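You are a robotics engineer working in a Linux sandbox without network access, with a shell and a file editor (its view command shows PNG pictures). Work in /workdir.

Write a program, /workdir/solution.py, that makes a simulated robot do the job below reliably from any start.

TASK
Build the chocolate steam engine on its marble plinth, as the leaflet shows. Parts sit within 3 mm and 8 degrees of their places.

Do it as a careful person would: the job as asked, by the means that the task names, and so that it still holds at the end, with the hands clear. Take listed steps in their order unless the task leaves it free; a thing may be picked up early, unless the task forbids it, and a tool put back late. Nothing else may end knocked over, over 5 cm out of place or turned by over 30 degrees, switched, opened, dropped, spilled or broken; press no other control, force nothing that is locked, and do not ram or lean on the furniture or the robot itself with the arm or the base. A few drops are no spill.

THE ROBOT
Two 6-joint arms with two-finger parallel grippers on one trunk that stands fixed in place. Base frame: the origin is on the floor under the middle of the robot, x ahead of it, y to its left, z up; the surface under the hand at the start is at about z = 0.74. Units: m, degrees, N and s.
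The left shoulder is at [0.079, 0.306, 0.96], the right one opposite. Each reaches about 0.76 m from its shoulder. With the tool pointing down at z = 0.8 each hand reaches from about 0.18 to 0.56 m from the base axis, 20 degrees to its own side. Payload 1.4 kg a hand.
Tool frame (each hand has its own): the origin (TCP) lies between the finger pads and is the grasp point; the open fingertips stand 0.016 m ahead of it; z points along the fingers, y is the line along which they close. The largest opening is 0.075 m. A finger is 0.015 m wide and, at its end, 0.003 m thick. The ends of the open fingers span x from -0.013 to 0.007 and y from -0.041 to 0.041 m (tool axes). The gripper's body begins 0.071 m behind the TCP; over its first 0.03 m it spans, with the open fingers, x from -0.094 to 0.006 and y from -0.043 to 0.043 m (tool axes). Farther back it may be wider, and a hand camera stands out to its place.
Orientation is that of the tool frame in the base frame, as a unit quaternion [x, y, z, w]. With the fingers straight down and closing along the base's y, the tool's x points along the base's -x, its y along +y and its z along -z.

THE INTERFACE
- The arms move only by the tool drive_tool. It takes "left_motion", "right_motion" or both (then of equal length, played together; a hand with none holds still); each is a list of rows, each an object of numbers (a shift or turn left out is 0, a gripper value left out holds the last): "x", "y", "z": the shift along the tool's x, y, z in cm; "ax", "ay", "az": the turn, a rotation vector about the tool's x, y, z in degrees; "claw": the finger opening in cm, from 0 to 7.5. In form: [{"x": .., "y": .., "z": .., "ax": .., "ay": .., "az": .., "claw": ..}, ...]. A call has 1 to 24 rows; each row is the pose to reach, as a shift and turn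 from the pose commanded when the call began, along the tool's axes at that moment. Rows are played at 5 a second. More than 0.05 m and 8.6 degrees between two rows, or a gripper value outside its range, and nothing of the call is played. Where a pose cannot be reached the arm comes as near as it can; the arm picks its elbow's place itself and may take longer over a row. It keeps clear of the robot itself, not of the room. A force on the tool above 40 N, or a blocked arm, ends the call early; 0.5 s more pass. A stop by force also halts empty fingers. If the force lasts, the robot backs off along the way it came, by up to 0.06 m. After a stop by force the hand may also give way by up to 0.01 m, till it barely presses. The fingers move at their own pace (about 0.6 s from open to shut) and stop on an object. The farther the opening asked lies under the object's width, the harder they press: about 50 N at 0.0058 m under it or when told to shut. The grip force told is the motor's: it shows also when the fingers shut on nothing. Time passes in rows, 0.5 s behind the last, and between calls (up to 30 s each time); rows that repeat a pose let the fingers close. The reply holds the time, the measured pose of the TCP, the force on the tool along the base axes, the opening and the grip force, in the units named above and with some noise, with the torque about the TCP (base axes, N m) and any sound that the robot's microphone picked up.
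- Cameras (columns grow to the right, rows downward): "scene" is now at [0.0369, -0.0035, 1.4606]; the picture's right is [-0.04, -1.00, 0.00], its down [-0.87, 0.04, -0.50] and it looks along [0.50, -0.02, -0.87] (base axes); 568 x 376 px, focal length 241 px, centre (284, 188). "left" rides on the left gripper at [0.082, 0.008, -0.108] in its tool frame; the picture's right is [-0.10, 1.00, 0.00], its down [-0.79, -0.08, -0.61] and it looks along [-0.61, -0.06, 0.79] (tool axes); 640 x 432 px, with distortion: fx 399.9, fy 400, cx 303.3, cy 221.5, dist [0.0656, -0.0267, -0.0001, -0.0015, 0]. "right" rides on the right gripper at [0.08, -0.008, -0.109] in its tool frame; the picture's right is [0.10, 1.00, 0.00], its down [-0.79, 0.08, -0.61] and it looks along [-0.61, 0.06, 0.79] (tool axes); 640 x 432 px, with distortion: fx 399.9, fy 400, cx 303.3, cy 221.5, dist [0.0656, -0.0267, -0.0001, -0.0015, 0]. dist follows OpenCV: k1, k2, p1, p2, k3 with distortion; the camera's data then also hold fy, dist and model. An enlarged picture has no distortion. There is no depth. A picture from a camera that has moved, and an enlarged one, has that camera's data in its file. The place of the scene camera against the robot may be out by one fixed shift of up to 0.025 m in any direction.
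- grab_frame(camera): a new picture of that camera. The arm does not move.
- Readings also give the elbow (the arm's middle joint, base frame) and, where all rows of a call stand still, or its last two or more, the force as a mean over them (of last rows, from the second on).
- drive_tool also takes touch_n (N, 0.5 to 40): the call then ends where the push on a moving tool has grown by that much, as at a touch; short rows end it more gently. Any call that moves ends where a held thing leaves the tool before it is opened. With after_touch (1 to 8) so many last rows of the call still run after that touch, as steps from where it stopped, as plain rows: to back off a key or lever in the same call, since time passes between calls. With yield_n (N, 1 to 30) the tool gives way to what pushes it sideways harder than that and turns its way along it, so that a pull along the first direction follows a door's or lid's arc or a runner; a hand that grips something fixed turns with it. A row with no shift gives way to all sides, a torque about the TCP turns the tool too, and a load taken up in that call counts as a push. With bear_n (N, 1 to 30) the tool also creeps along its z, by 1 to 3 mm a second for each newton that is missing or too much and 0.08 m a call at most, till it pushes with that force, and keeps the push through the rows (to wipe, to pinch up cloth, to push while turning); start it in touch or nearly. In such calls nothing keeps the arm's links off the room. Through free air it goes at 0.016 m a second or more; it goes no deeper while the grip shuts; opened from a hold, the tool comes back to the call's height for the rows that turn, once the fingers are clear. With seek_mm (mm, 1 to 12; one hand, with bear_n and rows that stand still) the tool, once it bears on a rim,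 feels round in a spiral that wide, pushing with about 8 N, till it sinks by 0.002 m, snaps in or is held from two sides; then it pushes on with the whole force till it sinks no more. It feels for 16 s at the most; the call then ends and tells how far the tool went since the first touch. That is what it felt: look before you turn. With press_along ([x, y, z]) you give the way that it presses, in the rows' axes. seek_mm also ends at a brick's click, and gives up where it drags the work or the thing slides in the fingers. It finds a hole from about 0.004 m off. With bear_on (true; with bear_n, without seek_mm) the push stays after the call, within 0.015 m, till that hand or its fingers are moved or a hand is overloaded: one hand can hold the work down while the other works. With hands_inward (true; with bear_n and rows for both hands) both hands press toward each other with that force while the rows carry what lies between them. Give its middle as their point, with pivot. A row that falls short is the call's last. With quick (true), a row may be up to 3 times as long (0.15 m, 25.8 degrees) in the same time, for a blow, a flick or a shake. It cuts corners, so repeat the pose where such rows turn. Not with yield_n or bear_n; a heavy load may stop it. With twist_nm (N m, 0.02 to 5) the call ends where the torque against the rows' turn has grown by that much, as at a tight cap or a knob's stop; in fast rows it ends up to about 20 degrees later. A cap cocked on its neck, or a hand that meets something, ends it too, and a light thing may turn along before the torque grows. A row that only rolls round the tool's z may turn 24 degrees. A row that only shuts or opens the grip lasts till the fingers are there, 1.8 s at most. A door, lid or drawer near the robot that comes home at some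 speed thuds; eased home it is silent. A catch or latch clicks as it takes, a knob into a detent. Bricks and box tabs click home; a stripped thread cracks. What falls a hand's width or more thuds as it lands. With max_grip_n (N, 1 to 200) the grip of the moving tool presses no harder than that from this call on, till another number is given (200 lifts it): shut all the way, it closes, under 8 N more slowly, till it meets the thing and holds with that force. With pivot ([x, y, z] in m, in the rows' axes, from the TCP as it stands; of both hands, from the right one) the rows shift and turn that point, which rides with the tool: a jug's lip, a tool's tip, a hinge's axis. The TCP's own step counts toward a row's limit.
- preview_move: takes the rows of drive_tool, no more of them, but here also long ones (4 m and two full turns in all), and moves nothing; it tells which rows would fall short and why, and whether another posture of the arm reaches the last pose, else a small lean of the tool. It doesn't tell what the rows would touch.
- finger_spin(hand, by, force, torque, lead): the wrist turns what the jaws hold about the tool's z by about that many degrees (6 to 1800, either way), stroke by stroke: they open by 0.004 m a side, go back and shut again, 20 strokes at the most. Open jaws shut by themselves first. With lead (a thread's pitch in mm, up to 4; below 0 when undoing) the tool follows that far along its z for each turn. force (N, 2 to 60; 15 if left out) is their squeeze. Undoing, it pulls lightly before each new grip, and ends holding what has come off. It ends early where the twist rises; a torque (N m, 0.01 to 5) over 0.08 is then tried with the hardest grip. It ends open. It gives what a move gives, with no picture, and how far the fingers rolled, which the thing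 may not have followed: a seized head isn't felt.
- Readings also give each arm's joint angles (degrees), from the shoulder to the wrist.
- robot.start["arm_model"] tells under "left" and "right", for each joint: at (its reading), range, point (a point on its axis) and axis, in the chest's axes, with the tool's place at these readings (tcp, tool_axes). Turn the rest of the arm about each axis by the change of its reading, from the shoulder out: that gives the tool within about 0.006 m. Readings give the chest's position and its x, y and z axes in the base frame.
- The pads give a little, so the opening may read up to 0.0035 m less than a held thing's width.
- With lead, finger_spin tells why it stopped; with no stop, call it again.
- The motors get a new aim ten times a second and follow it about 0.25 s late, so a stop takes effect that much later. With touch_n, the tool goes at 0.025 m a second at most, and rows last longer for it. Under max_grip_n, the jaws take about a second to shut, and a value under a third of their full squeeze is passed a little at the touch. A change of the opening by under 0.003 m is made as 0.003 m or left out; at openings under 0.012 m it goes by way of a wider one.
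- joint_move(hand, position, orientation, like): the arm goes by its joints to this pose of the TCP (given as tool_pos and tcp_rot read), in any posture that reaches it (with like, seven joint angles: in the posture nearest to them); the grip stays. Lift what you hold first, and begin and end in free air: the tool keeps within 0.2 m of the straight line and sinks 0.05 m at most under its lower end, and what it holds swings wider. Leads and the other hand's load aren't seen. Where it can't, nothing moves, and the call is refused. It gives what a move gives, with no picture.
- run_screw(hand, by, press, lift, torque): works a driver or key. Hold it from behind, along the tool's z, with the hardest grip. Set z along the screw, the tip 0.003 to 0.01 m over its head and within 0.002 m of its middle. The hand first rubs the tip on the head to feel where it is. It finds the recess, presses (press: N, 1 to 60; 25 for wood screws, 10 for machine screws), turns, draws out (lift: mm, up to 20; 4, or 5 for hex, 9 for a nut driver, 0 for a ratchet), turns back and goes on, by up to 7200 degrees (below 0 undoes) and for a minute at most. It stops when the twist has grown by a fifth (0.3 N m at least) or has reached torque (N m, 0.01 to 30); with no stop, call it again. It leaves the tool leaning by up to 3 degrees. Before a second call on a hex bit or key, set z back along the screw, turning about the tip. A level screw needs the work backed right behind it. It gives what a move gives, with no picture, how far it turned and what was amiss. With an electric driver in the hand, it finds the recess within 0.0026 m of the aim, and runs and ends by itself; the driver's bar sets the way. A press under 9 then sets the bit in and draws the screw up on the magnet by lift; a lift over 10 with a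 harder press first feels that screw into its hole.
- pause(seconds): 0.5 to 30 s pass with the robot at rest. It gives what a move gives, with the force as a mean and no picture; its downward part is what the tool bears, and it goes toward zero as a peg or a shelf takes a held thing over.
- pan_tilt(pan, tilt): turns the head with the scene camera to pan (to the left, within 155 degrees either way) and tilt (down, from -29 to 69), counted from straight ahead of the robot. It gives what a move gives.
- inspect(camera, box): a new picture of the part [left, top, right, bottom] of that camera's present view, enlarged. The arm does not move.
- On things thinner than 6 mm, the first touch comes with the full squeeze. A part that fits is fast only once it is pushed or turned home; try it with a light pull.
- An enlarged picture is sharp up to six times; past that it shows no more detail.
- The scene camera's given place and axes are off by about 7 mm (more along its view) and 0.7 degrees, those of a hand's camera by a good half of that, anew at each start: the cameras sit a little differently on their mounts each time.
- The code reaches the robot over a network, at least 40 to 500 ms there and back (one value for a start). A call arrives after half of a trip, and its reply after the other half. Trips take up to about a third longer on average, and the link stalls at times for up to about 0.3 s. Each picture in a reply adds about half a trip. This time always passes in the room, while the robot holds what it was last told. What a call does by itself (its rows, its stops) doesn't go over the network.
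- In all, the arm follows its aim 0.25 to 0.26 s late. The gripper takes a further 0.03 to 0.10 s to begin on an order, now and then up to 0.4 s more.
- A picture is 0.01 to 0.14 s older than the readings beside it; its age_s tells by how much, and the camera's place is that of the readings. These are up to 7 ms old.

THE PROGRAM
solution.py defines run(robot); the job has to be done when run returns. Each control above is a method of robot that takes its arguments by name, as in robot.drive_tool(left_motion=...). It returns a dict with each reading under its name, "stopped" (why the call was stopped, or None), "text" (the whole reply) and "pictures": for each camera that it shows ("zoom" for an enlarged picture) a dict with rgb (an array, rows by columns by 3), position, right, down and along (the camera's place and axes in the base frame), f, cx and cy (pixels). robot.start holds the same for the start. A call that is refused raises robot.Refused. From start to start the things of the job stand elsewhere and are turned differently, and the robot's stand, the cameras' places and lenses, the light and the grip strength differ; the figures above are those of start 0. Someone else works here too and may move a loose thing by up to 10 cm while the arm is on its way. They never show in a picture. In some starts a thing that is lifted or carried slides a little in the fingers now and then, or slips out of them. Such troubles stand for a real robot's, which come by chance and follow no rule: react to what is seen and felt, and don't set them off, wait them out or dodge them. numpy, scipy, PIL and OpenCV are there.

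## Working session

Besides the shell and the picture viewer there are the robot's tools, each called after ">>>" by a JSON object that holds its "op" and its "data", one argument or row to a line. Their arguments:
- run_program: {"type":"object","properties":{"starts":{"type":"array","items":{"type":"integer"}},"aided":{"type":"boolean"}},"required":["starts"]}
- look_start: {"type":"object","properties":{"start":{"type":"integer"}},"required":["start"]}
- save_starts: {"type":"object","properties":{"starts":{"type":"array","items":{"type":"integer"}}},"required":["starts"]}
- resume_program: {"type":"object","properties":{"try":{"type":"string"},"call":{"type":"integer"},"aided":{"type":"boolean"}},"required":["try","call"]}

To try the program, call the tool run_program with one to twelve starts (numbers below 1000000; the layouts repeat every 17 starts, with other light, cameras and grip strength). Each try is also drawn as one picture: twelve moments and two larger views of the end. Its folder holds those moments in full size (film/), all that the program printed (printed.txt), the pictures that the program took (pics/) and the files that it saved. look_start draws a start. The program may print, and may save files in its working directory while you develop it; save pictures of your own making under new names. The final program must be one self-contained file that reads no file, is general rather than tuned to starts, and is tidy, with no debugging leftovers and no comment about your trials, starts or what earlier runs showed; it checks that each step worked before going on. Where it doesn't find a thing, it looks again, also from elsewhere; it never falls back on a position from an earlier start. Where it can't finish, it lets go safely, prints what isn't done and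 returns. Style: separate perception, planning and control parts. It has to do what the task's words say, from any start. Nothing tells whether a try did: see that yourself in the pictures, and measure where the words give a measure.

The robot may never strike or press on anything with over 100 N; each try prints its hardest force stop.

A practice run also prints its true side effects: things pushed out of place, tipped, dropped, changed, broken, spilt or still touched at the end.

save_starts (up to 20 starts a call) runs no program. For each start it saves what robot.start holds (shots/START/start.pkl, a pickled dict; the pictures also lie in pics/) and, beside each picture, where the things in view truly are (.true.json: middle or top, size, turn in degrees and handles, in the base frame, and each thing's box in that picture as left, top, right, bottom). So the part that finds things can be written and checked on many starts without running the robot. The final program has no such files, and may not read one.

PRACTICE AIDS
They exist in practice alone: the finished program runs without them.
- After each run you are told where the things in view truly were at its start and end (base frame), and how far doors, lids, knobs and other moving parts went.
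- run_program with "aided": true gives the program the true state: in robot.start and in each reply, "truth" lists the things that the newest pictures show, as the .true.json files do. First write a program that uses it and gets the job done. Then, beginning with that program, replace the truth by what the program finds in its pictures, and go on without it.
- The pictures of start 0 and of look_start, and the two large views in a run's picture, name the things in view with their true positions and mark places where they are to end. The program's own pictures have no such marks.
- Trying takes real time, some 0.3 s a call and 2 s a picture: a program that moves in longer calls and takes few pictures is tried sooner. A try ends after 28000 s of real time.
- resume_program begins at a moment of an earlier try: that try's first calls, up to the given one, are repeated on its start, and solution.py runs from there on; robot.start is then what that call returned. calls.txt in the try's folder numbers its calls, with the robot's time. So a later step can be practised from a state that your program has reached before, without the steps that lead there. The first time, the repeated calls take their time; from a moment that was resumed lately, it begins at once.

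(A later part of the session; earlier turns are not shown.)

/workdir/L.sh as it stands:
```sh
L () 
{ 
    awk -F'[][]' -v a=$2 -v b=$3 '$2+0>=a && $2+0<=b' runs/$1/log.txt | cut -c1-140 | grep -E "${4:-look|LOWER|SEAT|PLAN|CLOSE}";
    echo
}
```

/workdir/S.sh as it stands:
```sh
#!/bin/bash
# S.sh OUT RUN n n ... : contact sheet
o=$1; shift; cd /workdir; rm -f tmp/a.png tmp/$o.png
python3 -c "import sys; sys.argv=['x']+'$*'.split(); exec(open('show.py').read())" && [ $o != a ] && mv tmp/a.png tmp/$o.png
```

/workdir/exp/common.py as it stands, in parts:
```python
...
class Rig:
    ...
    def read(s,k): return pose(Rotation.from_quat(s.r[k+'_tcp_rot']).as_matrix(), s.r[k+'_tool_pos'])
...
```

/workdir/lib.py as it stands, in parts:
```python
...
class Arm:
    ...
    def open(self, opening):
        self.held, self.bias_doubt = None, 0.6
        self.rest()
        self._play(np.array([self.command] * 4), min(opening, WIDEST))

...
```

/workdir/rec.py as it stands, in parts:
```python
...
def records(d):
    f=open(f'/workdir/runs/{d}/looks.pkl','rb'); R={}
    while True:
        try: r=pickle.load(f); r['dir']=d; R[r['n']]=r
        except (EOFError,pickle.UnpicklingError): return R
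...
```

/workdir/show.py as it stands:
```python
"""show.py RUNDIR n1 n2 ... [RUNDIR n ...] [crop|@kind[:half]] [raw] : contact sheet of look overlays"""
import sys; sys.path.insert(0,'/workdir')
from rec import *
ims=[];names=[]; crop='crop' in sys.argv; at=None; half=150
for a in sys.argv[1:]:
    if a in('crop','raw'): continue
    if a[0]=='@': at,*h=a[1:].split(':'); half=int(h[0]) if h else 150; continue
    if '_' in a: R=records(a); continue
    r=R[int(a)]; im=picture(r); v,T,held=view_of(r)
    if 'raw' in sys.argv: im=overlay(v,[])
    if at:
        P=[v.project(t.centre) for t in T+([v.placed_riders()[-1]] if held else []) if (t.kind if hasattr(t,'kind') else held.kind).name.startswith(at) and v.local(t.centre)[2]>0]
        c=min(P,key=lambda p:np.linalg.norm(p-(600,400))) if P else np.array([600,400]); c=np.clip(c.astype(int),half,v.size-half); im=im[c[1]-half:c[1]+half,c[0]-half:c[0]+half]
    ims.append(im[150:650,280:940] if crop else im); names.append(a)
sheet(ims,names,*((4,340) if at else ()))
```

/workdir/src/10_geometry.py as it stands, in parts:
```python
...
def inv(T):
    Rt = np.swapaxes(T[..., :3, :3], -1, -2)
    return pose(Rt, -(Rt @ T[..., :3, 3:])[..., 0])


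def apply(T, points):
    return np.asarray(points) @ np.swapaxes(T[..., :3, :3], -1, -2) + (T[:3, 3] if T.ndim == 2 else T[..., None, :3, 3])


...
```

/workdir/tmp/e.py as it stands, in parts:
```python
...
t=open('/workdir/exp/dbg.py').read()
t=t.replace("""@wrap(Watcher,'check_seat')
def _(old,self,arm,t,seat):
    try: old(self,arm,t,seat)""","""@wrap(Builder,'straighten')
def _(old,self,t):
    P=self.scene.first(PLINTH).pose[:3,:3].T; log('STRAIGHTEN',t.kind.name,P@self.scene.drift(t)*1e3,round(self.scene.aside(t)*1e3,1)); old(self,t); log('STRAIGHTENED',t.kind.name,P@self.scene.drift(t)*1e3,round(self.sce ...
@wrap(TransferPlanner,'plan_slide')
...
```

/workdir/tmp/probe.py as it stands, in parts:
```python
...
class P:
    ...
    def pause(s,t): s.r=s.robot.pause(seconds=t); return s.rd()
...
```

```bash
cd /workdir && sed -n 1,200p src/52_fitting.py
```

```text
# ======================================================================================
# Perception: fitting poses to the edges in a picture
# ======================================================================================

SIZE_DOUBT, FEW_EDGES = 0.2 * MM, 25


class Edges:
    """Points on the edges of one body that a view should show, with the picture's edges found near them.

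    swell holds the shares by which the body looks larger than its model along its three axes.
    """

    def __init__(self, view, body, bodies, reach, swell=0.0, most=300):
        self.view, self.body, self.swell = view, body, swell
        self._sample(bodies + view.placed_riders(), most)
        if len(self.points):
            self._search(int(min(reach * np.median(self.per_metre), 40)) + 3)

    def _sample(self, bodies, most):
        view, shape = self.view, self.body.shape
        to_camera = inv(view.camera.pose) @ self.body.pose
        eye = inv(to_camera)[:3, 3]
        facing = np.einsum("ekj,ej->ek", shape.edge_normals, eye - shape.edge_ends[:, 0]) > 0
        ends = apply(to_camera, shape.edge_ends)
        ends = ends[((facing[:, 0] != facing[:, 1]) | (facing[:, 0] & shape.edge_sharp)) & (ends[..., 2].min(1) > 0.02)]
        run = np.diff(view.pixels(ends), axis=1)[:, 0]
        length = np.linalg.norm(run, axis=1)
        total = np.cumsum(length)
        marks = np.arange(1.5, length.sum(), 3.0)
        which = np.searchsorted(total, marks)
        share = np.stack([total[which] - marks, length[which] - total[which] + marks], 1) / ends[which, :, 2]
        local = np.einsum("ek,ekj->ej", share / share.sum(1, keepdims=True), ends[which])
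        keep = np.flatnonzero(view.holds(view.pixels(local), 6))
        keep = keep[::len(keep) // (3 * most) + 1]
        depth = np.linalg.norm(local, axis=1)
        keep = keep[view.cast(view.pixels(local[keep]), bodies).nearness * (depth[keep] - 0.3 * MM) < 1]
        pixels, normals = view.pixels(local[keep]), unit(run[which[keep]]) @ np.array([[0, 1], [-1, 0]])
        beside = np.maximum(1.5, 0.4 * MM * view.f / local[keep, 2:])
        one, other = [view.cast(pixels + s * beside * normals, bodies) for s in BOTH]
        own = bodies.index(self.body)
        covered = [(h.owner != own) & (h.nearness * (depth[keep] - 3 * MM) > 1) for h in (one, other)]
        differs = (one.material != other.material) | (np.sum(one.normal * other.normal, 1) < 0.76)
        good = differs & ((one.owner == own) | (other.owner == own)) & ~covered[0] & ~covered[1]
        keep = keep[good]
        self.points, self.pixels, self.normals = apply(inv(to_camera), local[keep]), pixels[good], normals[good]
        self.materials = np.stack([one.material[good], other.material[good]], 1)
        self.clear = self.materials[:, 0] != self.materials[:, 1]
        self.per_metre = view.f / local[keep, 2]

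    def _search(self, reach):
        across = np.arange(-reach - 3, reach + 4)
        line = self.pixels[:, None] + across[:, None] * self.normals[:, None]
        tangent = self.normals[:, None, ::-1] * (1, -1)
        profile = sum(self.view.colours(line + s * tangent) for s in (-1.2, 0, 1.2)) / 3
        slope = np.linalg.norm(profile[:, 2:] - profile[:, :-2], axis=-1)
        before, here, after = slope[:, 1:-3], slope[:, 2:-2], slope[:, 3:-1]
        peak = (here > before) & (here >= after) & (here > 3) & self.view.holds(line[:, 3:-3], 4)
        self.offsets = across[3:-3] + 0.5 * (before - after) / np.minimum(before - 2 * here + after, -1e-6) * peak
        self.strength = peak * here ** 2 / (here ** 2 + 10 ** 2) * self._plausible(profile)

    def _plausible(self, profile):
        """How well the colours on both sides of each place on the profiles suit the materials expected there."""
        like = np.take_along_axis(self.view.likeness(profile), self.materials[:, None], -1)
        before, after = like[:, :-6], like[:, 6:]
        change = np.maximum(before[..., 0] - after[..., 0], after[..., 1] - before[..., 1])
        crease = 0.4 * np.minimum(before[..., 0], after[..., 0])
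        return 0.1 + 0.9 * np.where(self.clear[:, None], np.clip(2 * change, 0, 1), crease)

    def match(self, width):
        """Camera-frame points, their distance in pixels to the best edge within about width (m), and its weight."""
        points = self.points + self.swell * (self.points - self.body.shape.centre)
        local = apply(inv(self.view.camera.pose) @ self.body.pose, points)
        miss = np.sum((self.view.pixels(local) - self.pixels) * self.normals, 1)[:, None] - self.offsets
        weight = self.strength * np.exp(-0.5 * (miss / np.maximum(width * self.per_metre, 1.2)[:, None]) ** 2)
        best = weight.argmax(1)[:, None]
        return local, np.take_along_axis(miss, best, 1)[:, 0], np.take_along_axis(weight, best, 1)[:, 0]

    def linearise(self, width):
        """Weighted residuals, and their derivatives by a step of the camera, one of the body, and its swell."""
        local, miss, weight = self.match(width)
        pull = np.column_stack([self.normals, -np.sum(self.normals * local[:, :2], 1) / local[:, 2]])
        pull *= self.per_metre[:, None]
        on_body = pull @ self.view.camera.pose[:3, :3].T @ self.body.pose[:3, :3]
        columns = np.column_stack([miss, -pull, -np.cross(local, pull), on_body, np.cross(self.points, on_body),
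                                   on_body * (self.points - self.body.shape.centre)])
        weight = weight / (1 + (width * self.per_metre) ** 2)
        if width > 1.5 * MM:
            weight = weight * np.where(self.clear, 1, 0.3)
        return np.split(columns * np.sqrt(weight)[:, None], [1, 7, 13], 1)

    def support(self):
        """The share of the edges between two materials that the picture confirms, and their number."""
        if not self.clear.any():
            return 0.0, 0
        return float(np.minimum(2 * self.match(0.5 * MM)[2][self.clear], 1).mean()), int(self.clear.sum())

    def crease_support(self):
        """How many more of the edges within one material the picture confirms than not, as a share of all edges."""
        if not len(self.points):
            return 0.0
        return float(np.sum(np.minimum(8 * self.match(0.5 * MM)[2][~self.clear], 2) - 1) / len(self.points))


def spin_lock(shape):
    """Information that keeps a fit from turning a round shape about its own axis."""
    axis = np.r_[0, 0, 0, shape.spin_axis] if shape and shape.spin_axis is not None else np.zeros(6)
    return np.outer(axis, axis) / (0.2 * DEG) ** 2


class Fit:
    """Moves the free bodies or camera, against their priors, till the measured bodies' edges lie on the view's.

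    The priors are the poses and spreads that the free bodies have; guesses may give other poses to begin from.
    """

    def __init__(self, view, bodies, measured, free, guesses=(), reaches=(6 * MM, 2.5 * MM, 1.2 * MM)):
        self.priors = {b: (b.pose, np.linalg.inv(b.spread) + spin_lock(b.shape)) for b in free}
        self.slots = {b: slice(6 * i, 6 * i + 6) for i, b in enumerate(free)}
        self.swells = np.zeros((len(measured), 3))
        self.firmness = np.ravel([(body.shape.high - body.shape.centre) / SIZE_DOUBT for body in measured]) ** 2
        for body, guess in guesses:
            body.pose = guess
        for reach in reaches:
            self.edges = {b: Edges(view, b, bodies, reach, swell) for b, swell in zip(measured, self.swells)}
            for width in np.geomspace(reach / 2, reach / 4, 4):
                self._step(width)
        self.results = {body: body.pose for body in free}

    def _step(self, width):
        poses = 6 * len(self.slots)
        H = np.diag(np.r_[np.zeros(poses), self.firmness])
        g = np.r_[np.zeros(poses), self.firmness * self.swells.ravel()]
        for body, (mean, information) in self.priors.items():
            H[self.slots[body], self.slots[body]] = information
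            g[self.slots[body]] = information @ pose_step(inv(mean) @ body.pose)
        for k, edges in enumerate(self.edges.values()):
            if len(edges.points):
                miss, *blocks = edges.linearise(width)
                J = np.zeros((len(miss), len(g)))
                swell = slice(poses + 3 * k, poses + 3 * k + 3)
                slots = self.slots.get(edges.view.camera), self.slots.get(edges.body), swell
                for slot, columns in zip(slots, blocks):
                    if slot:
                        J[:, slot] = columns
                H, g = H + J.T @ J, g + J.T @ miss[:, 0]
        self.covariance = np.linalg.inv(H)
        steps = -self.covariance @ g
        for body, slot in self.slots.items():
            body.pose = body.pose @ step_pose(steps[slot])
        self.swells += steps[poses:].reshape(-1, 3)
        for edges, swell in zip(self.edges.values(), self.swells):
            edges.swell = swell

    def strain(self):
        """How far the poses and sizes have had to leave their priors, as a sum of squared standard deviations."""
        steps = [(pose_step(inv(mean) @ body.pose), information) for body, (mean, information) in self.priors.items()]
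        return sum(step @ information @ step for step, information in steps) + self.firmness @ self.swells.ravel() ** 2

    def spread(self, body):
        return self.covariance[self.slots[body], self.slots[body]]

    def support(self, body):
        return self.edges[body].support()

    def overall_support(self, bodies):
        """The share of these bodies' edges that the picture confirms, and their number."""
        shares, counts = np.transpose([(0, 0)] + [self.support(body) for body in bodies if body in self.edges])
        return shares @ counts / (counts.sum() + 10), counts.sum()

    def undo(self, bodies):
        for body in bodies:
            body.pose = self.priors[body][0]

    def redo(self):
        for body, T in self.results.items():
            body.pose = T


def colour_shift(view, bodies, distance, window):
    """The shift across the line of sight, up to window at that distance, that best lays the bodies on their colours."""
    per_metre = view.f / distance
    stride = int(2 ** np.clip(np.round(np.log2(1.2 * MM * per_metre)), 1, 3))
    cells = int(window * per_metre / stride) + 1
    pixels = Template(view, bodies, stride, cells).slide(gain_chart(view, stride, []), cells)[1]
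    return shift(view.camera.pose[:3, :2] @ pixels / per_metre)
```

```bash
cd /workdir && ./S.sh b 030_start31 @truffle:130 raw 139 140 141 142 143 144 145 146; ls exp; grep -l "state0" -r tmp/*.py exp/*.py *.py *.md 2>/dev/null
```

```text
common.py
creep.py
dbg.py
dragtest.py
e1.py
e2.py
e3.py
e4.py
e5.py
e6.py
e7.py
few.py
sim.py
```

View /workdir/tmp/b.png

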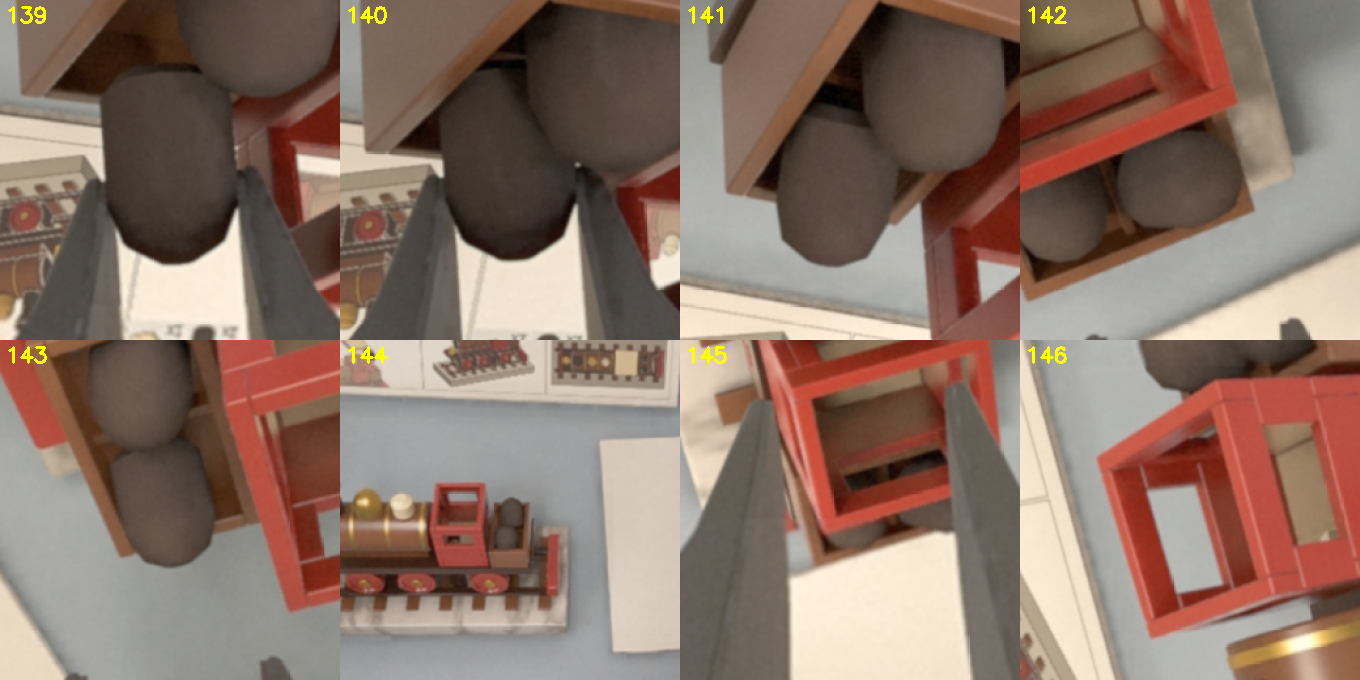

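```bash
cd /workdir && cat > tmp/t.py <<'E'
from rec import *
for d,ns in (('030_start31',(140,141)),):
    R=records(d)
    for n in ns: print(n,R[n]['gap']*1e3)
for d in sorted(glob.glob('runs/030_*')):
    R=records(d[5:]); ks=sorted(R)
    for a,b in zip(ks,ks[1:]):
        ra,rb=R[a],R[b]
        if ra.get('held') and ra['held'][0]=='truffle' and 'gap' in rb and not rb['held']:
            T=ra['camera']@inv(ra['mount']); P=[t for t in ra['things'] if t[0]=='plinth'][0][1]
            print(d[-2:],a,f"{ra['gap']*1e3:.1f} -> {rb['gap']*1e3:.1f}", 'closing axis in plinth',(P[:3,:3].T@T[:3,1]).round(2),'z',(P[:3,:3].T@T[:3,2]).round(2),'truffle in tool',(apply(ra['held'][1],[0,0,0.012])*1e3).round(1))
E
python3 -c "exec(open('tmp/t.py').read())"; sed -n '759,768p' runs/030_start31/calls.txt | cut -c1-400; sed -n 1,60p sim.py
```

```text
140 17.0
141 22.9
19 140 15.7 -> 21.8 closing axis in plinth [ 0.99 -0.02  0.1 ] z [ 0.03 -0.89 -0.45] truffle in tool [ 1.3 -0.2 18. ]
19 161 18.2 -> 36.5 closing axis in plinth [ 0.29  0.95 -0.09] z [ 0.75 -0.29 -0.6 ] truffle in tool [ 6.2  0.8 14. ]
19 171 15.7 -> 21.8 closing axis in plinth [ 0.87  0.49 -0.04] z [-0.06  0.03 -1.  ] truffle in tool [-0.8 -0.5 14.7]
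24 155 16.2 -> 26.1 closing axis in plinth [-0.97  0.23  0.02] z [-0.03 -0.03 -1.  ] truffle in tool [-2.3  0.1  8. ]
24 165 17.8 -> 25.8 closing axis in plinth [-0.97  0.26 -0.  ] z [-0.13 -0.49 -0.86] truffle in tool [-1.  -0.3 14. ]
24 184 19.5 -> 29.4 closing axis in plinth [-0.52  0.85  0.13] z [ 0.63  0.48 -0.61] truffle in tool [0.4 0.1 9.8]
24 194 18.2 -> 24.3 closing axis in plinth [ 0.27  0.96 -0.  ] z [ 0.46 -0.13 -0.88] truffle in tool [ 3.  -0.1 16.8]
25 157 15.7 -> 23.7 closing axis in plinth [0.71 0.7  0.05] z [ 0.04  0.02 -1.  ] truffle in tool [ 0.4 -1.2 10.8]
25 169 18.2 -> 24.2 closing axis in plinth [-0.87  0.5   0.02] z [-0.12 -0.18 -0.98] truffle in tool [-0.7 -0.1  9.4]
31 130 18.5 -> 24.4 closing axis in plinth [ 0.72  0.7  -0.  ] z [-0.17  0.17 -0.97] truffle in tool [ 0.8 -0.4 11.1]
31 140 17.0 -> 22.9 closing axis in plinth [-0.87 -0.5  -0.01] z [-0.31  0.56 -0.77] truffle in tool [ 2.7  0.  18. ]
32 153 17.5 -> 35.5 closing axis in plinth [-0.26  0.96  0.01] z [-0.01  0.01 -1.  ] truffle in tool [-1.6  0.7 14.6]
32 165 18.8 -> 24.9 closing axis in plinth [-0.    1.    0.01] z [-0.91 -0.   -0.41] truffle in tool [-2.9  0.  14.6]
33 146 18.3 -> 24.4 closing axis in plinth [ 0.87  0.5  -0.03] z [-0.14  0.2  -0.97] truffle in tool [-2.3 -0.2 12. ]
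33 156 18.1 -> 23.9 closing axis in plinth [ 0.5  -0.86 -0.01] z [-0.42 -0.24 -0.88] truffle in tool [ 1.7  0.1 16.1]
34 154 18.2 -> 26.0 closing axis in plinth [-0.53  0.85 -0.  ] z [-0.01 -0.01 -1.  ] truffle in tool [-0.2 -0.3 12.1]
34 171 18.5 -> 24.4 closing axis in plinth [-0.53  0.85 -0.01] z [-0.01 -0.01 -1.  ] truffle in tool [ 0.4  0.2 11.9]
73 130 18.1 -> 36.0 closing axis in plinth [-0.26  0.97  0.  ] z [-0.02 -0.   -1.  ] truffle in tool [ 0.   0.1 12.4]
73 146 16.5 -> 22.6 closing axis in plinth [-0.    1.    0.02] z [-0.27  0.02 -0.96] truffle in tool [-0.3  0.7 17.7]
759 1000.9 s pause
760 1001.0 s inspect
761 1001.1 s inspect
762 1003.1 s drive_tool
763 1004.7 s drive_tool
764 1006.9 s drive_tool
765 1008.0 s pause
766 1008.1 s inspect
767 1008.3 s inspect
768 1014.7 s drive_tool
"""Perceived scenes (state*.pkl) for planner tests."""
from rec import *
def state_of(f):
    if isinstance(f,int): f=(sorted(glob.glob(f'runs/01[7-9]_start{f}/state0*.pkl')+glob.glob(f'runs/02*_start{f}/state0*.pkl'))[2:3] or sorted(glob.glob(f'runs/*_start{f}/state.pkl')))[0]
    S=pickle.load(open(f,'rb')); sc=Scene(); models=[]
    for n,T,seat,*_ in S['things']:
        t=Thing(T,KINDS[n].shape,kind=KINDS[n],seat=None if seat is None else SEATS[seat]); sc.add(t)
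    if f.endswith('state.pkl'):
      for t in sc.loose():
        if t.pose[2,2]>.9: t.pose=leaning(levelled(t.pose,t.pose[2,3]),t.shape,sc.things)
    for side in SIDES:
        m=ArmModel(side); m.state,m.covariance,m.mount,m.last_q=S['arms'][side][:4]; models.append(m)
    return sc,models
def dry(s,only=None):
    sc,models=state_of(s); out=[]; T0=time.time()
    for seat in SEATS:
        if sc.occupant(seat): continue
        c=sc.loose(seat.kind)
        if not c: sc.things.append(Thing(sc.seat_pose(seat),seat.kind.shape,None,seat.kind,seat)); continue
        t=c[0]; o=seat.kind.name[:4]+':'
        for n in range(4 if only is None or seat.kind.name[:4] in only else 0):
            t0=time.time(); P=TransferPlanner(sc,models,t,[seat]); p=P.plan(); dt=time.time()-t0
            if p is None:
                P._use(grasps_of(t.kind,5*DEG)+reaching_grasps(t.pose,t.kind,models)); r=[]
                for st in (Station(P,t.pose,source=True),Station(P,moved(sc.seat_pose(seat),max((0,*seat.slides))*MM*Z),seat=seat)):
                    n0=int(np.isfinite(st.cost).sum())
                    for arm in (0,1):
                        for _ in range(60):
                            if (np.isfinite(st.cost[arm])&~st.checked[arm]).any(): st.check(arm,P.fees)
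                    r.append(f'{int((np.isfinite(st.cost)&st.checked).sum())}/{n0}')
                o+=f'FAIL[{r[0]},{r[1]}]'; break
            o+=f"{p.side[0]}{p.cost:.0f}"+(f"({dt:.0f}s)" if dt>5 else '')+('' if p.seat else '>')
            t.pose=p.goal
            if p.seat: break
        t.pose=sc.seat_pose(seat); t.seat=seat
        if not o.endswith(':'): out.append(o)
    print(s,' '.join(out),f'{time.time()-T0:.0f}s',flush=True)
def until(s,name,nth=0):
    """The scene when that part's turn has come."""
    sc,models=state_of(s)
    for seat in SEATS:
        if sc.occupant(seat): continue
        c=sc.loose(seat.kind)
        if seat.kind.name.startswith(name):
            if nth==0: return sc,models,c[0],seat
            nth-=1
        if not c: sc.things.append(Thing(sc.seat_pose(seat),seat.kind.shape,None,seat.kind,seat)); continue
        c[0].pose=sc.seat_pose(seat); c[0].seat=seat
def why(s,name,where,nth=0,slide=0):
    sc,models,t,seat=until(s,name,nth); P=TransferPlanner(sc,models,t,[seat])
    P._use(grasps_of(t.kind,5*DEG)+(reaching_grasps(moved(t.pose,P.sunk),t.kind,models) if where=='source' else []))
    st=P._source() if where=='source' else Station(P,moved(sc.seat_pose(seat),slide*MM*Z),seat=seat)
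    c=apply(st.pose,t.shape.centre); print(f'== {s} {name} {where} at',(c*1e3).round(),'x-axis',st.pose[:3,0],'z',st.pose[:3,2],'r',[round(np.linalg.norm((c-ARM_BASE[m.side]-m.state[m.SHIFT])[:2])*1e3) for m in models])
    for arm in (0,1):
        g,k=np.nonzero(np.isfinite(st.cost[arm]))
        if not len(g): continue
        tools=st.tools(g,k); q,room=models[arm].joints(tools,1); room2=np.min([models[arm].joints(T,1)[1] for T in (drawn_back(tools,HOVER),moved(tools,LIFT*Z))],0)
        ok=np.flatnonzero((room>0)&(np.abs(q[:,4])<70*DEG)); print(' arm',arm,len(g),'reach',len(ok),'best room',round(room.max()/DEG,1))
        if len(ok)>1500: ok=np.random.default_rng(0).choice(ok,1500,False)
        rows=[]
```

```bash
cd /workdir && . ./L.sh; L 030_start31 776 1000 "PLAN|ident|STROKE|TROUBLE|SURVEY|FORGOT|verdict truf|INSPECT" | cut -c1-140 | head -40; ls runs/030_start31/state0[89]*; sed -n 1,221p src/54_finding.py
```

```text
[ 785] FORGOT []
[ 785] SURVEY144 missing []
[ 785] INSPECT
[ 789] verdict truffle 0.0 (0.51, 27) False False
[ 794] verdict truffle 0.0 (0.86, 12) False False
[ 799] verdict truffle 0.0 (0.6, 6) False False
[ 809] verdict truffle 0.0 (0.0, 0) False False
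[ 814] verdict truffle 0.7420529590815631 (0.75, 62) [-1.4 -0.6 -0.] 0
[ 818] verdict truffle 0.3828614938301102 (0.63, 52) [-1.1 -0.5 -0.] 0
[ 848] verdict truffle 0.0 (0.58, 84) False False
[ 853] verdict truffle 0.8003598030160267 (0.78, 60) [-0.9 0.4 0.] 0
[ 857] verdict truffle 0.595687956300009 (0.74, 38) [-0.4 0.5 0.] 0
[ 857] PLAN truffle (497,72,829) 31^ yaw78 -> r cost 14.5/3 w20 seat11 (492,72,852) 60v yaw-165 from (502,68,854) 35v yaw-149 6s
[ 871] identified truffle [4.3 -1.6 -6.] 17.8 views 3
[ 871] PLAN truffle (499,72,825) 47^ yaw76 -> None 6s
[ 871] TROUBLE there is no way to take the truffle to its place
[ 881] FORGOT []
[ 881] SURVEY163 missing []
[ 881] INSPECT
[ 885] verdict truffle 0.16475402262698027 (0.59, 44) [-0.7 0.3 -0.] 0
[ 890] verdict truffle 0.0 (0.34, 9) False False
[ 895] verdict truffle 0.0 (0.96, 23) False False
[ 898] verdict truffle 0.0 (0.96, 23) False False
[ 903] verdict truffle 0.34259626854084235 (0.65, 55) [-0.8 0.4 -0.] 0
[ 907] verdict truffle 0.5073212074664069 (0.7, 61) [-1. 0.5 0.] 0
[ 911] verdict truffle 0.7 (0.91, 35) [-0.9 0.2 0.] 0
[ 911] PLAN truffle (499,72,827) 45^ yaw75 -> None 6s
[ 919] identified truffle [-1.8 0.5 -0.9] 2.1 views 2
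[ 919] PLAN truffle (497,72,826) 45^ yaw76 -> None 6s
[ 922] verdict truffle -0.5 (0.79, 92) [2. 1.9 2.] 16
[ 926] verdict truffle 0.0 (0.54, 68) False False
[ 931] verdict truffle 0.8494661268939658 (0.82, 69) [1.3 3.6 0.2] 0
[ 936] verdict truffle -0.5 (0.86, 43) [0.4 0.2 3.8] 3
[ 936] STROKE truffle (502,73,827) 3^ yaw70 r 505 (495,75,866) 30v yaw89 tip [-0.9 0.4 13.6] q [-31.4 33.3 92.7 26.4 0.5 54.8] pull [-40.1 2
[ 961] TROUBLE the truffle is not where it was
[ 970] FORGOT []
[ 970] SURVEY181 missing ['truffle']
[ 970] INSPECT
[ 974] verdict truffle 0.0 (0.52, 41) False False
[ 979] verdict truffle 0.0 (0.61, 21) False False
runs/030_start31/state0818.pkl
runs/030_start31/state0857.pkl
runs/030_start31/state0881.pkl
runs/030_start31/state0911.pkl
runs/030_start31/state0970.pkl
runs/030_start31/state0990.pkl


# ======================================================================================
# Perception: finding things that lie on the table
# ======================================================================================

DECKS = {BOARD: TABLE_Z + 6 * MM, PLINTH: TABLE_Z + 20 * MM, FOOTPLATE: TABLE_Z + 70 * MM}
NEAREST, FARTHEST = 0.21, (0.95, 0.8)  # ahead, and to either side; what shows beyond that isn't on the table
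OVERTURNED = pose(rot(np.pi * Y), BUNKER.shape.high * Z)


def floor_height(points, decks):
    """Height of the table, or of the highest of these flat things, under these points."""
    floor = np.full(points.shape[:-1], TABLE_Z)
    for deck in decks:
        over = np.all(np.abs(apply(inv(deck.pose), points)[..., :2]) < deck.shape.high[:2], -1)
        floor = np.maximum(floor, DECKS[deck.kind] * (over & (points[..., 2] > DECKS[deck.kind] - 12 * MM)))
    return floor


def is_aloft(thing):
    """Whether a part lies on the engine rather than on the table."""
    return thing.corners[:, 2].min() > TABLE_Z + 12 * MM


def level_spread(T, across, up, tilt, turn):
    """Covariance, in the axes of pose T, from standard deviations along and about the room's axes."""
    return spread_seen_from(pose(T[:3, :3]), spread_of((across, across, up), (tilt, tilt, turn)))


def resting_spread(thing, across, turn, doubt=0.0, tilt=5 * DEG):
    """A fixture lies flat on the table; a part may lean on a rib or a board's edge, and more so on the engine."""
    if thing.kind not in PARTS:
        return level_spread(thing.pose, across, 0.2 * MM + doubt, 0.1 * DEG + doubt, turn)
    if is_aloft(thing):
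        return level_spread(thing.pose, across, 3 * MM, 2 * tilt, turn)
    return level_spread(thing.pose, across, 1.5 * MM + doubt, min(tilt, 3 * MM / thing.shape.radius), turn)


def leaning(T, shape, decks):
    """The pose that a part takes when let down from a level pose onto the table and these flat things."""
    middle = apply(T, shape.centre)
    points = apply(T, shape.surface_points(3 * MM))
    floor = floor_height(points, decks)
    if np.ptp(floor) == 0:
        return shift((floor - points[:, 2]).max() * Z) @ T
    rise, *slopes = linprog([1, 0, 0], -np.column_stack([np.ones(len(points)), (points - middle)[:, :2]]) / MM,
                            (points[:, 2] - floor) / MM, bounds=[(None, None)] + [(-0.3, 0.3)] * 2).x
    return pose(turn_between(Z, [-slopes[0], -slopes[1], 1]), middle + rise * Z) @ shift(-middle) @ T


def table_outline(view, stride):
    """Which cells of a coarse grid lie within the outline of the table top."""
    top = view.chart(8)[..., TABLE] > 0.9
    top &= view.at_height(8.0 * np.indices(top.shape[::-1]).T + 4, TABLE_Z)[..., 0] > NEAREST
    top = cv2.morphologyEx(top.astype(np.uint8), cv2.MORPH_OPEN, np.ones((3, 3)))
    count, labels, stats, _ = cv2.connectedComponentsWithStats(top)
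    mask = np.zeros(view.size[::-1] // stride, np.uint8)
    if count > 1:
        cells = np.argwhere(labels == 1 + stats[1:, cv2.CC_STAT_AREA].argmax())[:, ::-1]
        cv2.fillConvexPoly(mask, cv2.convexHull(((cells + 0.5) * 8 / stride).astype(np.int32)), 1)
    return mask > 0


def credit(fit, thing):
    """How well a fit bears a thing out, as a factor of about 1 at best."""
    return fit.support(thing)[0] ** 2 * (1 + 0.4 * fit.edges[thing].crease_support()) / (1 + fit.strain() / 50)


def presence(view, thing, others):
    """From -1 to 1, how much better the picture's colours suit the thing being there than what is behind it."""
    corners = view.project(thing.corners)
    grid = np.stack(np.meshgrid(*np.linspace(corners.min(0), corners.max(0), 30).T), -1).reshape(-1, 2)
    grid, around = grid[view.holds(grid)], [t for t in others if view.may_show(t)] + view.placed_riders()
    if not len(grid):
        return 0.0
    there, behind = [view.cast(grid, bodies).material % UNKNOWN for bodies in (around + [thing], around)]
    like, cells = view.likeness(view.colours(grid[None])[0]), np.arange(len(grid))
    evidence = like[cells, there] - like[cells, behind]
    return float(evidence.sum() / (np.abs(evidence).sum() + 30))


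def shows_divider(view, bunker, others):
    """1 if the picture shows the bunker's divider, -1 if it shows none where it should be, 0 if it can't tell."""
    grid = np.stack(np.broadcast_arrays(np.linspace(-11, 11, 12)[:, None], np.linspace(-7, 7, 29), 19.4), -1)
    points = apply(bunker.pose, grid * MM)
    pixels, depth = view.project(points), np.linalg.norm(points - view.eye, axis=-1)
    hits = view.cast(pixels.reshape(-1, 2), [t for t in others if view.may_show(t)] + view.placed_riders() + [bunker])
    rows = np.flatnonzero(((hits.nearness.reshape(depth.shape) * (depth - 1 * MM) < 1) & view.holds(pixels, 3)).all(1))
    if len(rows) < 5:
        return 0
    across = np.log(view.colours(pixels[rows[1:-1]]) + 8).mean(0)
    return 1 if np.abs(across[4:-4] - (across[:-8] + across[8:]) / 2).max() > 0.13 else -1


def way_up_is_right(view, thing, others):
    """1, -1, or 0 if the picture can't tell; only the bunker has the same outline both ways up."""
    if thing.kind is not BUNKER:
        return 1
    return shows_divider(view, thing, others) or -shows_divider(view, thing.at(thing.pose @ OVERTURNED), others)


class Finder:
    """Looks through one view for a thing of some kind that the known things don't account for.

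    on_table keeps the search within the table's outline; aloft extends it to what may lie on the engine, and
    propped to attitudes in which a part stays only by leaning on something.
    """

    def __init__(self, view, kind, known, on_table=False, aloft=False, propped=False):
        self.view, self.kind, self.aloft, self.propped = view, kind, aloft, propped
        self.known = [t for t in known if view.may_show(t)]
        self.decks = [t for t in known
                      if t.kind is BOARD or (aloft and t.kind in DECKS and (t.seat or t.kind is PLINTH))]
        downs = [*kind.downs, *kind.perches]
        self.rests = np.concatenate(list(kind.rests(kind.all_ways_down() if propped else downs, 15 * DEG)))
        self.sample = self._laid(self.rests[0], view.middle)
        self.stride = stride_for(view, self.sample)
        hiding = [t for t in self.known if t.kind is not BOARD or kind is BOARD]
        self.gain = (surprise_chart if aloft and hiding else gain_chart)(view, self.stride, hiding)
        if on_table:
            self.gain *= table_outline(view, self.stride)[..., None]

    def _laid(self, rest, pixel):
        """A thing resting so, with its middle at that pixel."""
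        height = apply(rest, self.kind.shape.centre)[2]
        floors = [DECKS[deck.kind] for deck in self.decks if self.kind in PARTS
                  and floor_height(self.view.at_height(pixel, DECKS[deck.kind] + height), [deck]) > TABLE_Z]
        middle = self.view.at_height(pixel, max(floors, default=TABLE_Z) + height)
        return Thing(shift(middle - height * Z) @ rest, self.kind.shape, kind=self.kind)

    def spots(self, most=18):
        """Pixels round which the mix of colours is most like the kind's; the rarer a colour, the more it counts."""
        areas = Template(self.view, [self.sample], self.stride, 50).areas
        blur, shares, shown = 0.5 * np.sqrt(areas.sum() / np.pi), areas / areas.sum(), np.maximum(self.gain, 0)
        weights = {m: (shown[..., m].mean() + 0.005) ** -0.5 for m in np.flatnonzero(areas)}
        heat = 0
        for m, weight in weights.items():
            here, around = [cv2.GaussianBlur(shown[..., m], (0, 0), size) for size in (blur, 3 * blur)]
            heat += weight * np.minimum(here, shares[m]) * np.minimum(1.2 - around, 1)
        heat /= sum(weight * shares[m] for m, weight in weights.items())
        spots, least = [], max(0.15, 0.4 * heat.max())
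        while len(spots) < most and heat.max() > least:
            row, column = np.unravel_index(heat.argmax(), heat.shape)
            spots.append((np.array([column, row]) + 0.5) * self.stride)
            cv2.circle(heat, (int(column), int(row)), int(3 * blur), 0, -1)
        return spots

    def _slid(self, rest, pixel, share):
        template = Template(self.view, [self._laid(rest, pixel)], self.stride, 20)
        score, offset = template.slide(self.gain, int(share * max(template.material.shape)) + 1)
        return score, rest, pixel + offset

    def _guesses(self, spot, most):
        """The few distinct poses of rest near that pixel whose colours match best."""
        trials = sorted((self._slid(rest, spot, 0.4) for rest in self.rests), key=lambda t: -t[0])
        trials = sorted((self._slid(rest, pixel, 0.15) for _, rest, pixel in trials[:6 * most]), key=lambda t: -t[0])
        guesses = []
        for score, rest, pixel in trials:
            thing = self._laid(rest, pixel)
            fresh = all(self.kind.misfit(other.pose, thing.pose)[1] > 35 * DEG for other in guesses)
            upright = rest[2, 2] > 0.9 and self.kind.shape.spin_axis is not None
            if fresh and score > 0.5 * trials[0][0] > 0 and (len(guesses) < most or upright):
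                guesses.append(thing)
        return guesses

    def _let_down(self, thing):
        """The part, leaning on what is under it, with its middle at the same pixel."""
        if self.kind in PARTS:
            pixel = self.view.project(thing.centre)
            thing.pose = leaning(thing.pose, thing.shape, self.decks)
            thing.pose = shift(self.view.at_height(pixel, thing.centre[2]) - thing.centre) @ thing.pose
        return thing

    def _rate(self, thing, doubt, reach):
        """Fit the thing to the picture's edges; gives its merit, and the share and number of its edges found."""
        thing.spread = resting_spread(thing, 10 * MM, 15 * DEG, doubt)
        fit = Fit(self.view, self.known + [thing], [thing], [thing], reaches=np.geomspace(reach, 1.5 * MM, 3))
        score = Template(self.view, [thing], self.stride).slide(self.gain, 0)[0]
        area = score * (self.stride * np.linalg.norm(thing.centre - self.view.eye) / self.view.f) ** 2
        likely = 1 if thing.pose[2, 2] > 0.9 else 0.9 if thing.pose[2, 2] > -0.9 else 0.8
        return likely * (0.7 if self.propped else 1) * area * credit(fit, thing), *fit.support(thing)

    def _convincing(self, thing, share, count):
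        """Whether a find is more than a shadow; in odd places and attitudes it takes more to be sure of that."""
        if self.kind in PARTS and (np.abs(thing.centre[:2]) > FARTHEST).any():
            return False
        if self.aloft or self.propped:
            return count > 2 * FEW_EDGES and share > 0.7 and presence(self.view, thing, self.known) > 0.6
        return count > 12 and share > self.kind.enough_support

    def candidates(self, spots=None, doubt=0.0, rival=None, most=5):
        """The things, with their merits, that the picture bears out well enough.

        doubt is that of the camera's height; a rival is what is believed to be there, and has the benefit of the doubt.
        """
        found, reach = {}, max(0.12 * self.kind.shape.radius, 4 * MM)
        for tried, spot in enumerate(spots or self.spots()):
            if tried >= 6 and (found or self.aloft or self.propped):
                break
            for thing in map(self._let_down, self._guesses(spot, most)):
                merit, share, count = self._rate(thing, doubt, reach)
                if merit > 0 and self._convincing(thing, share, count):
                    found[thing] = merit * (1.1 if rival and alike(thing, rival) else 1)
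        if rival:
            twin = rival.at(rival.pose)
            merit, share, count = self._rate(twin, doubt, 2 * MM)
            if merit > 0 and count > 12 and share > self.kind.enough_support:
                found[twin] = merit * (1.07 if alike(twin, rival) else 0.97)
        return found

    def find(self, **options):
        """The thing that the picture bears out best, or None."""
        found = self.candidates(**options)
        return max(found, key=found.get, default=None)


def alike(thing, other):
    """Whether two guesses at a thing's pose are nearly the same."""
    offset, angle = thing.kind.misfit(thing.pose, other.pose)
    return np.linalg.norm(offset) < 0.6 * thing.shape.radius and angle < 25 * DEG
```

```bash
cd /workdir && cat > solution.py <<'E'
import numpy as np, cv2
from scipy.spatial.transform import Rotation
def run(robot):
    pics=[]
    def state(r,tag):
        p=robot.inspect(camera='left',box=[200,90,420,240]); pics.append(cv2.resize(p['pictures']['zoom']['rgb'][...,::-1],(440,300)))
        g=robot.grab_frame(camera='scene')
        print(tag,np.round(np.array(r['left_tool_pos'])*1e3,1),r['left_finger_gap'],r['left_ft_force'],[(t['centre'],t['tilt']) for t in g.get('truth',[]) if 'coal' in t['name'] or 'truffle' in t['name']])
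    r=robot.pause(seconds=0.5); state(r,'shut')
    r=robot.drive_tool(left_motion=[{'claw':2.3}]*4); state(r,'open')
    R=Rotation.from_quat(r['left_tcp_rot']).as_matrix(); w=np.array([0,0,1.])-R[:,2]; w=R.T@w/np.linalg.norm(w)
    for k in range(7):
        d=w*0.3; r=robot.drive_tool(left_motion=[dict(x=d[0],y=d[1],z=d[2])]*2); state(r,f'up{k}')
    cv2.imwrite('m.png',np.vstack([np.hstack(pics[i:i+3]) for i in (0,3,6)]))
E
```

```text
(no output)
```

>>> {"op": "resume_program", "data": {
  "try": "030_start31",
  "call": 762,
  "aided": true
}}

```text
start 31: the program ran to its end; ended at 1015 s after 27 calls; force stops 0; side effects: none; picture: runs/039_start31/film.png
truly, at the start (base frame, m): marble track plinth middle [0.49, 0.15, 0.774], turned -90.0 degrees; chocolate wheelset middle [0.289, 0.426, 0.757], turned 137.0 degrees; chocolate wheelset middle [0.64, 0.168, 0.757], turned -150.0 degrees; chocolate wheelset middle [0.37, 0.101, 0.757], turned -87.0 degrees; chocolate footplate middle [0.527, 0.435, 0.755], turned -89.0 degrees; chocolate funnel middle [0.574, 0.007, 0.758], turned 88.0 degrees; steam dome middle [0.403, 0.196, 0.751], turned 133.0 degrees; sand dome middle [0.387, -0.225, 0.748], turned -16.0 degrees; chocolate cab middle [0.471, -0.269, 0.774], turned -11.0 degrees; cab roof middle [0.75, 0.398, 0.749], turned 84.0 degrees; coal bunker middle [0.466, -0.031, 0.758], turned 126.0 degrees; coal truffle middle [0.302, -0.047, 0.752], turned 100.0 degrees; coal truffle middle [0.426, -0.173, 0.758], turned 98.0 degrees; parts board middle [0.545, -0.147, 0.743], turned -88.0 degrees; parts board middle [0.528, 0.431, 0.745], turned -89.0 degrees
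truly, at the end (base frame, m): marble track plinth middle [0.49, 0.15, 0.774], turned -90.0 degrees; chocolate wheelset middle [0.491, 0.159, 0.782], turned 91.0 degrees; chocolate wheelset middle [0.489, 0.093, 0.782], turned 90.0 degrees; chocolate wheelset middle [0.49, 0.205, 0.782], turned -90.0 degrees; chocolate footplate middle [0.49, 0.155, 0.81], turned -90.0 degrees; chocolate boiler middle [0.49, 0.185, 0.838], turned -90.0 degrees; chocolate funnel middle [0.491, 0.218, 0.876], turned 74.0 degrees; steam dome middle [0.491, 0.188, 0.869], turned 133.0 degrees; sand dome middle [0.49, 0.159, 0.866], turned 14.0 degrees; chocolate cab middle [0.489, 0.112, 0.838], turned 90.0 degrees; coal bunker middle [0.49, 0.072, 0.822], turned 90.0 degrees; coal truffle middle [0.477, 0.074, 0.835], turned -51.0 degrees; coal truffle middle [0.5, 0.07, 0.837], turned 167.0 degrees; parts board middle [0.545, -0.147, 0.743], turned -88.0 degrees; leaflet middle [0.821, 0.112, 0.873], turned -94.0 degrees; parts board middle [0.528, 0.431, 0.745], turned -89.0 degrees
shut [495.2  74.1 851.1] 0.017 [1.9, 1.2, 0.3] [([0.49, 0.072, 0.822], 0), ([0.477, 0.074, 0.835], 0), ([0.497, 0.07, 0.841], 2)]
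open [495.3  74.1 851.3] 0.0229 [-0.2, 1.5, -0.7] [([0.49, 0.072, 0.822], 0), ([0.477, 0.074, 0.835], 0), ([0.504, 0.07, 0.837], 38)]
up0 [494.3  74.5 851.7] 0.0229 [-0.3, 0.4, -0.6] [([0.49, 0.072, 0.822], 0), ([0.477, 0.074, 0.835], 0), ([0.503, 0.071, 0.837], 36)]
up1 [493.1  74.4 853.7] 0.0229 [0.2, -0.2, 0.2] [([0.49, 0.072, 0.822], 0), ([0.477, 0.074, 0.835], 0), ([0.5, 0.07, 0.837], 25)]
up2 [492.3  74.5 855.6] 0.0229 [0.4, 0.6, -0.3] [([0.49, 0.072, 0.822], 0), ([0.477, 0.074, 0.835], 0), ([0.5, 0.07, 0.837], 25)]
up3 [491.5  73.7 859. ] 0.0229 [-0.6, 0.3, 0.1] [([0.49, 0.072, 0.822], 0), ([0.477, 0.074, 0.835], 0), ([0.5, 0.07, 0.837], 25)]
up4 [490.6  73.2 860.5] 0.0229 [1.0, -0.2, 0.6] [([0.49, 0.072, 0.822], 0), ([0.477, 0.074, 0.835], 0), ([0.5, 0.07, 0.837], 25)]
up5 [489.9  72.3 864. ] 0.0229 [-0.3, 0.1, 0.1] [([0.49, 0.072, 0.822], 0), ([0.477, 0.074, 0.835], 0), ([0.5, 0.07, 0.837], 25)]
up6 [489.3  71.3 866.7] 0.0229 [0.2, 0.2, -0.9] [([0.49, 0.072, 0.822], 0), ([0.477, 0.074, 0.835], 0), ([0.5, 0.07, 0.837], 25)]
```

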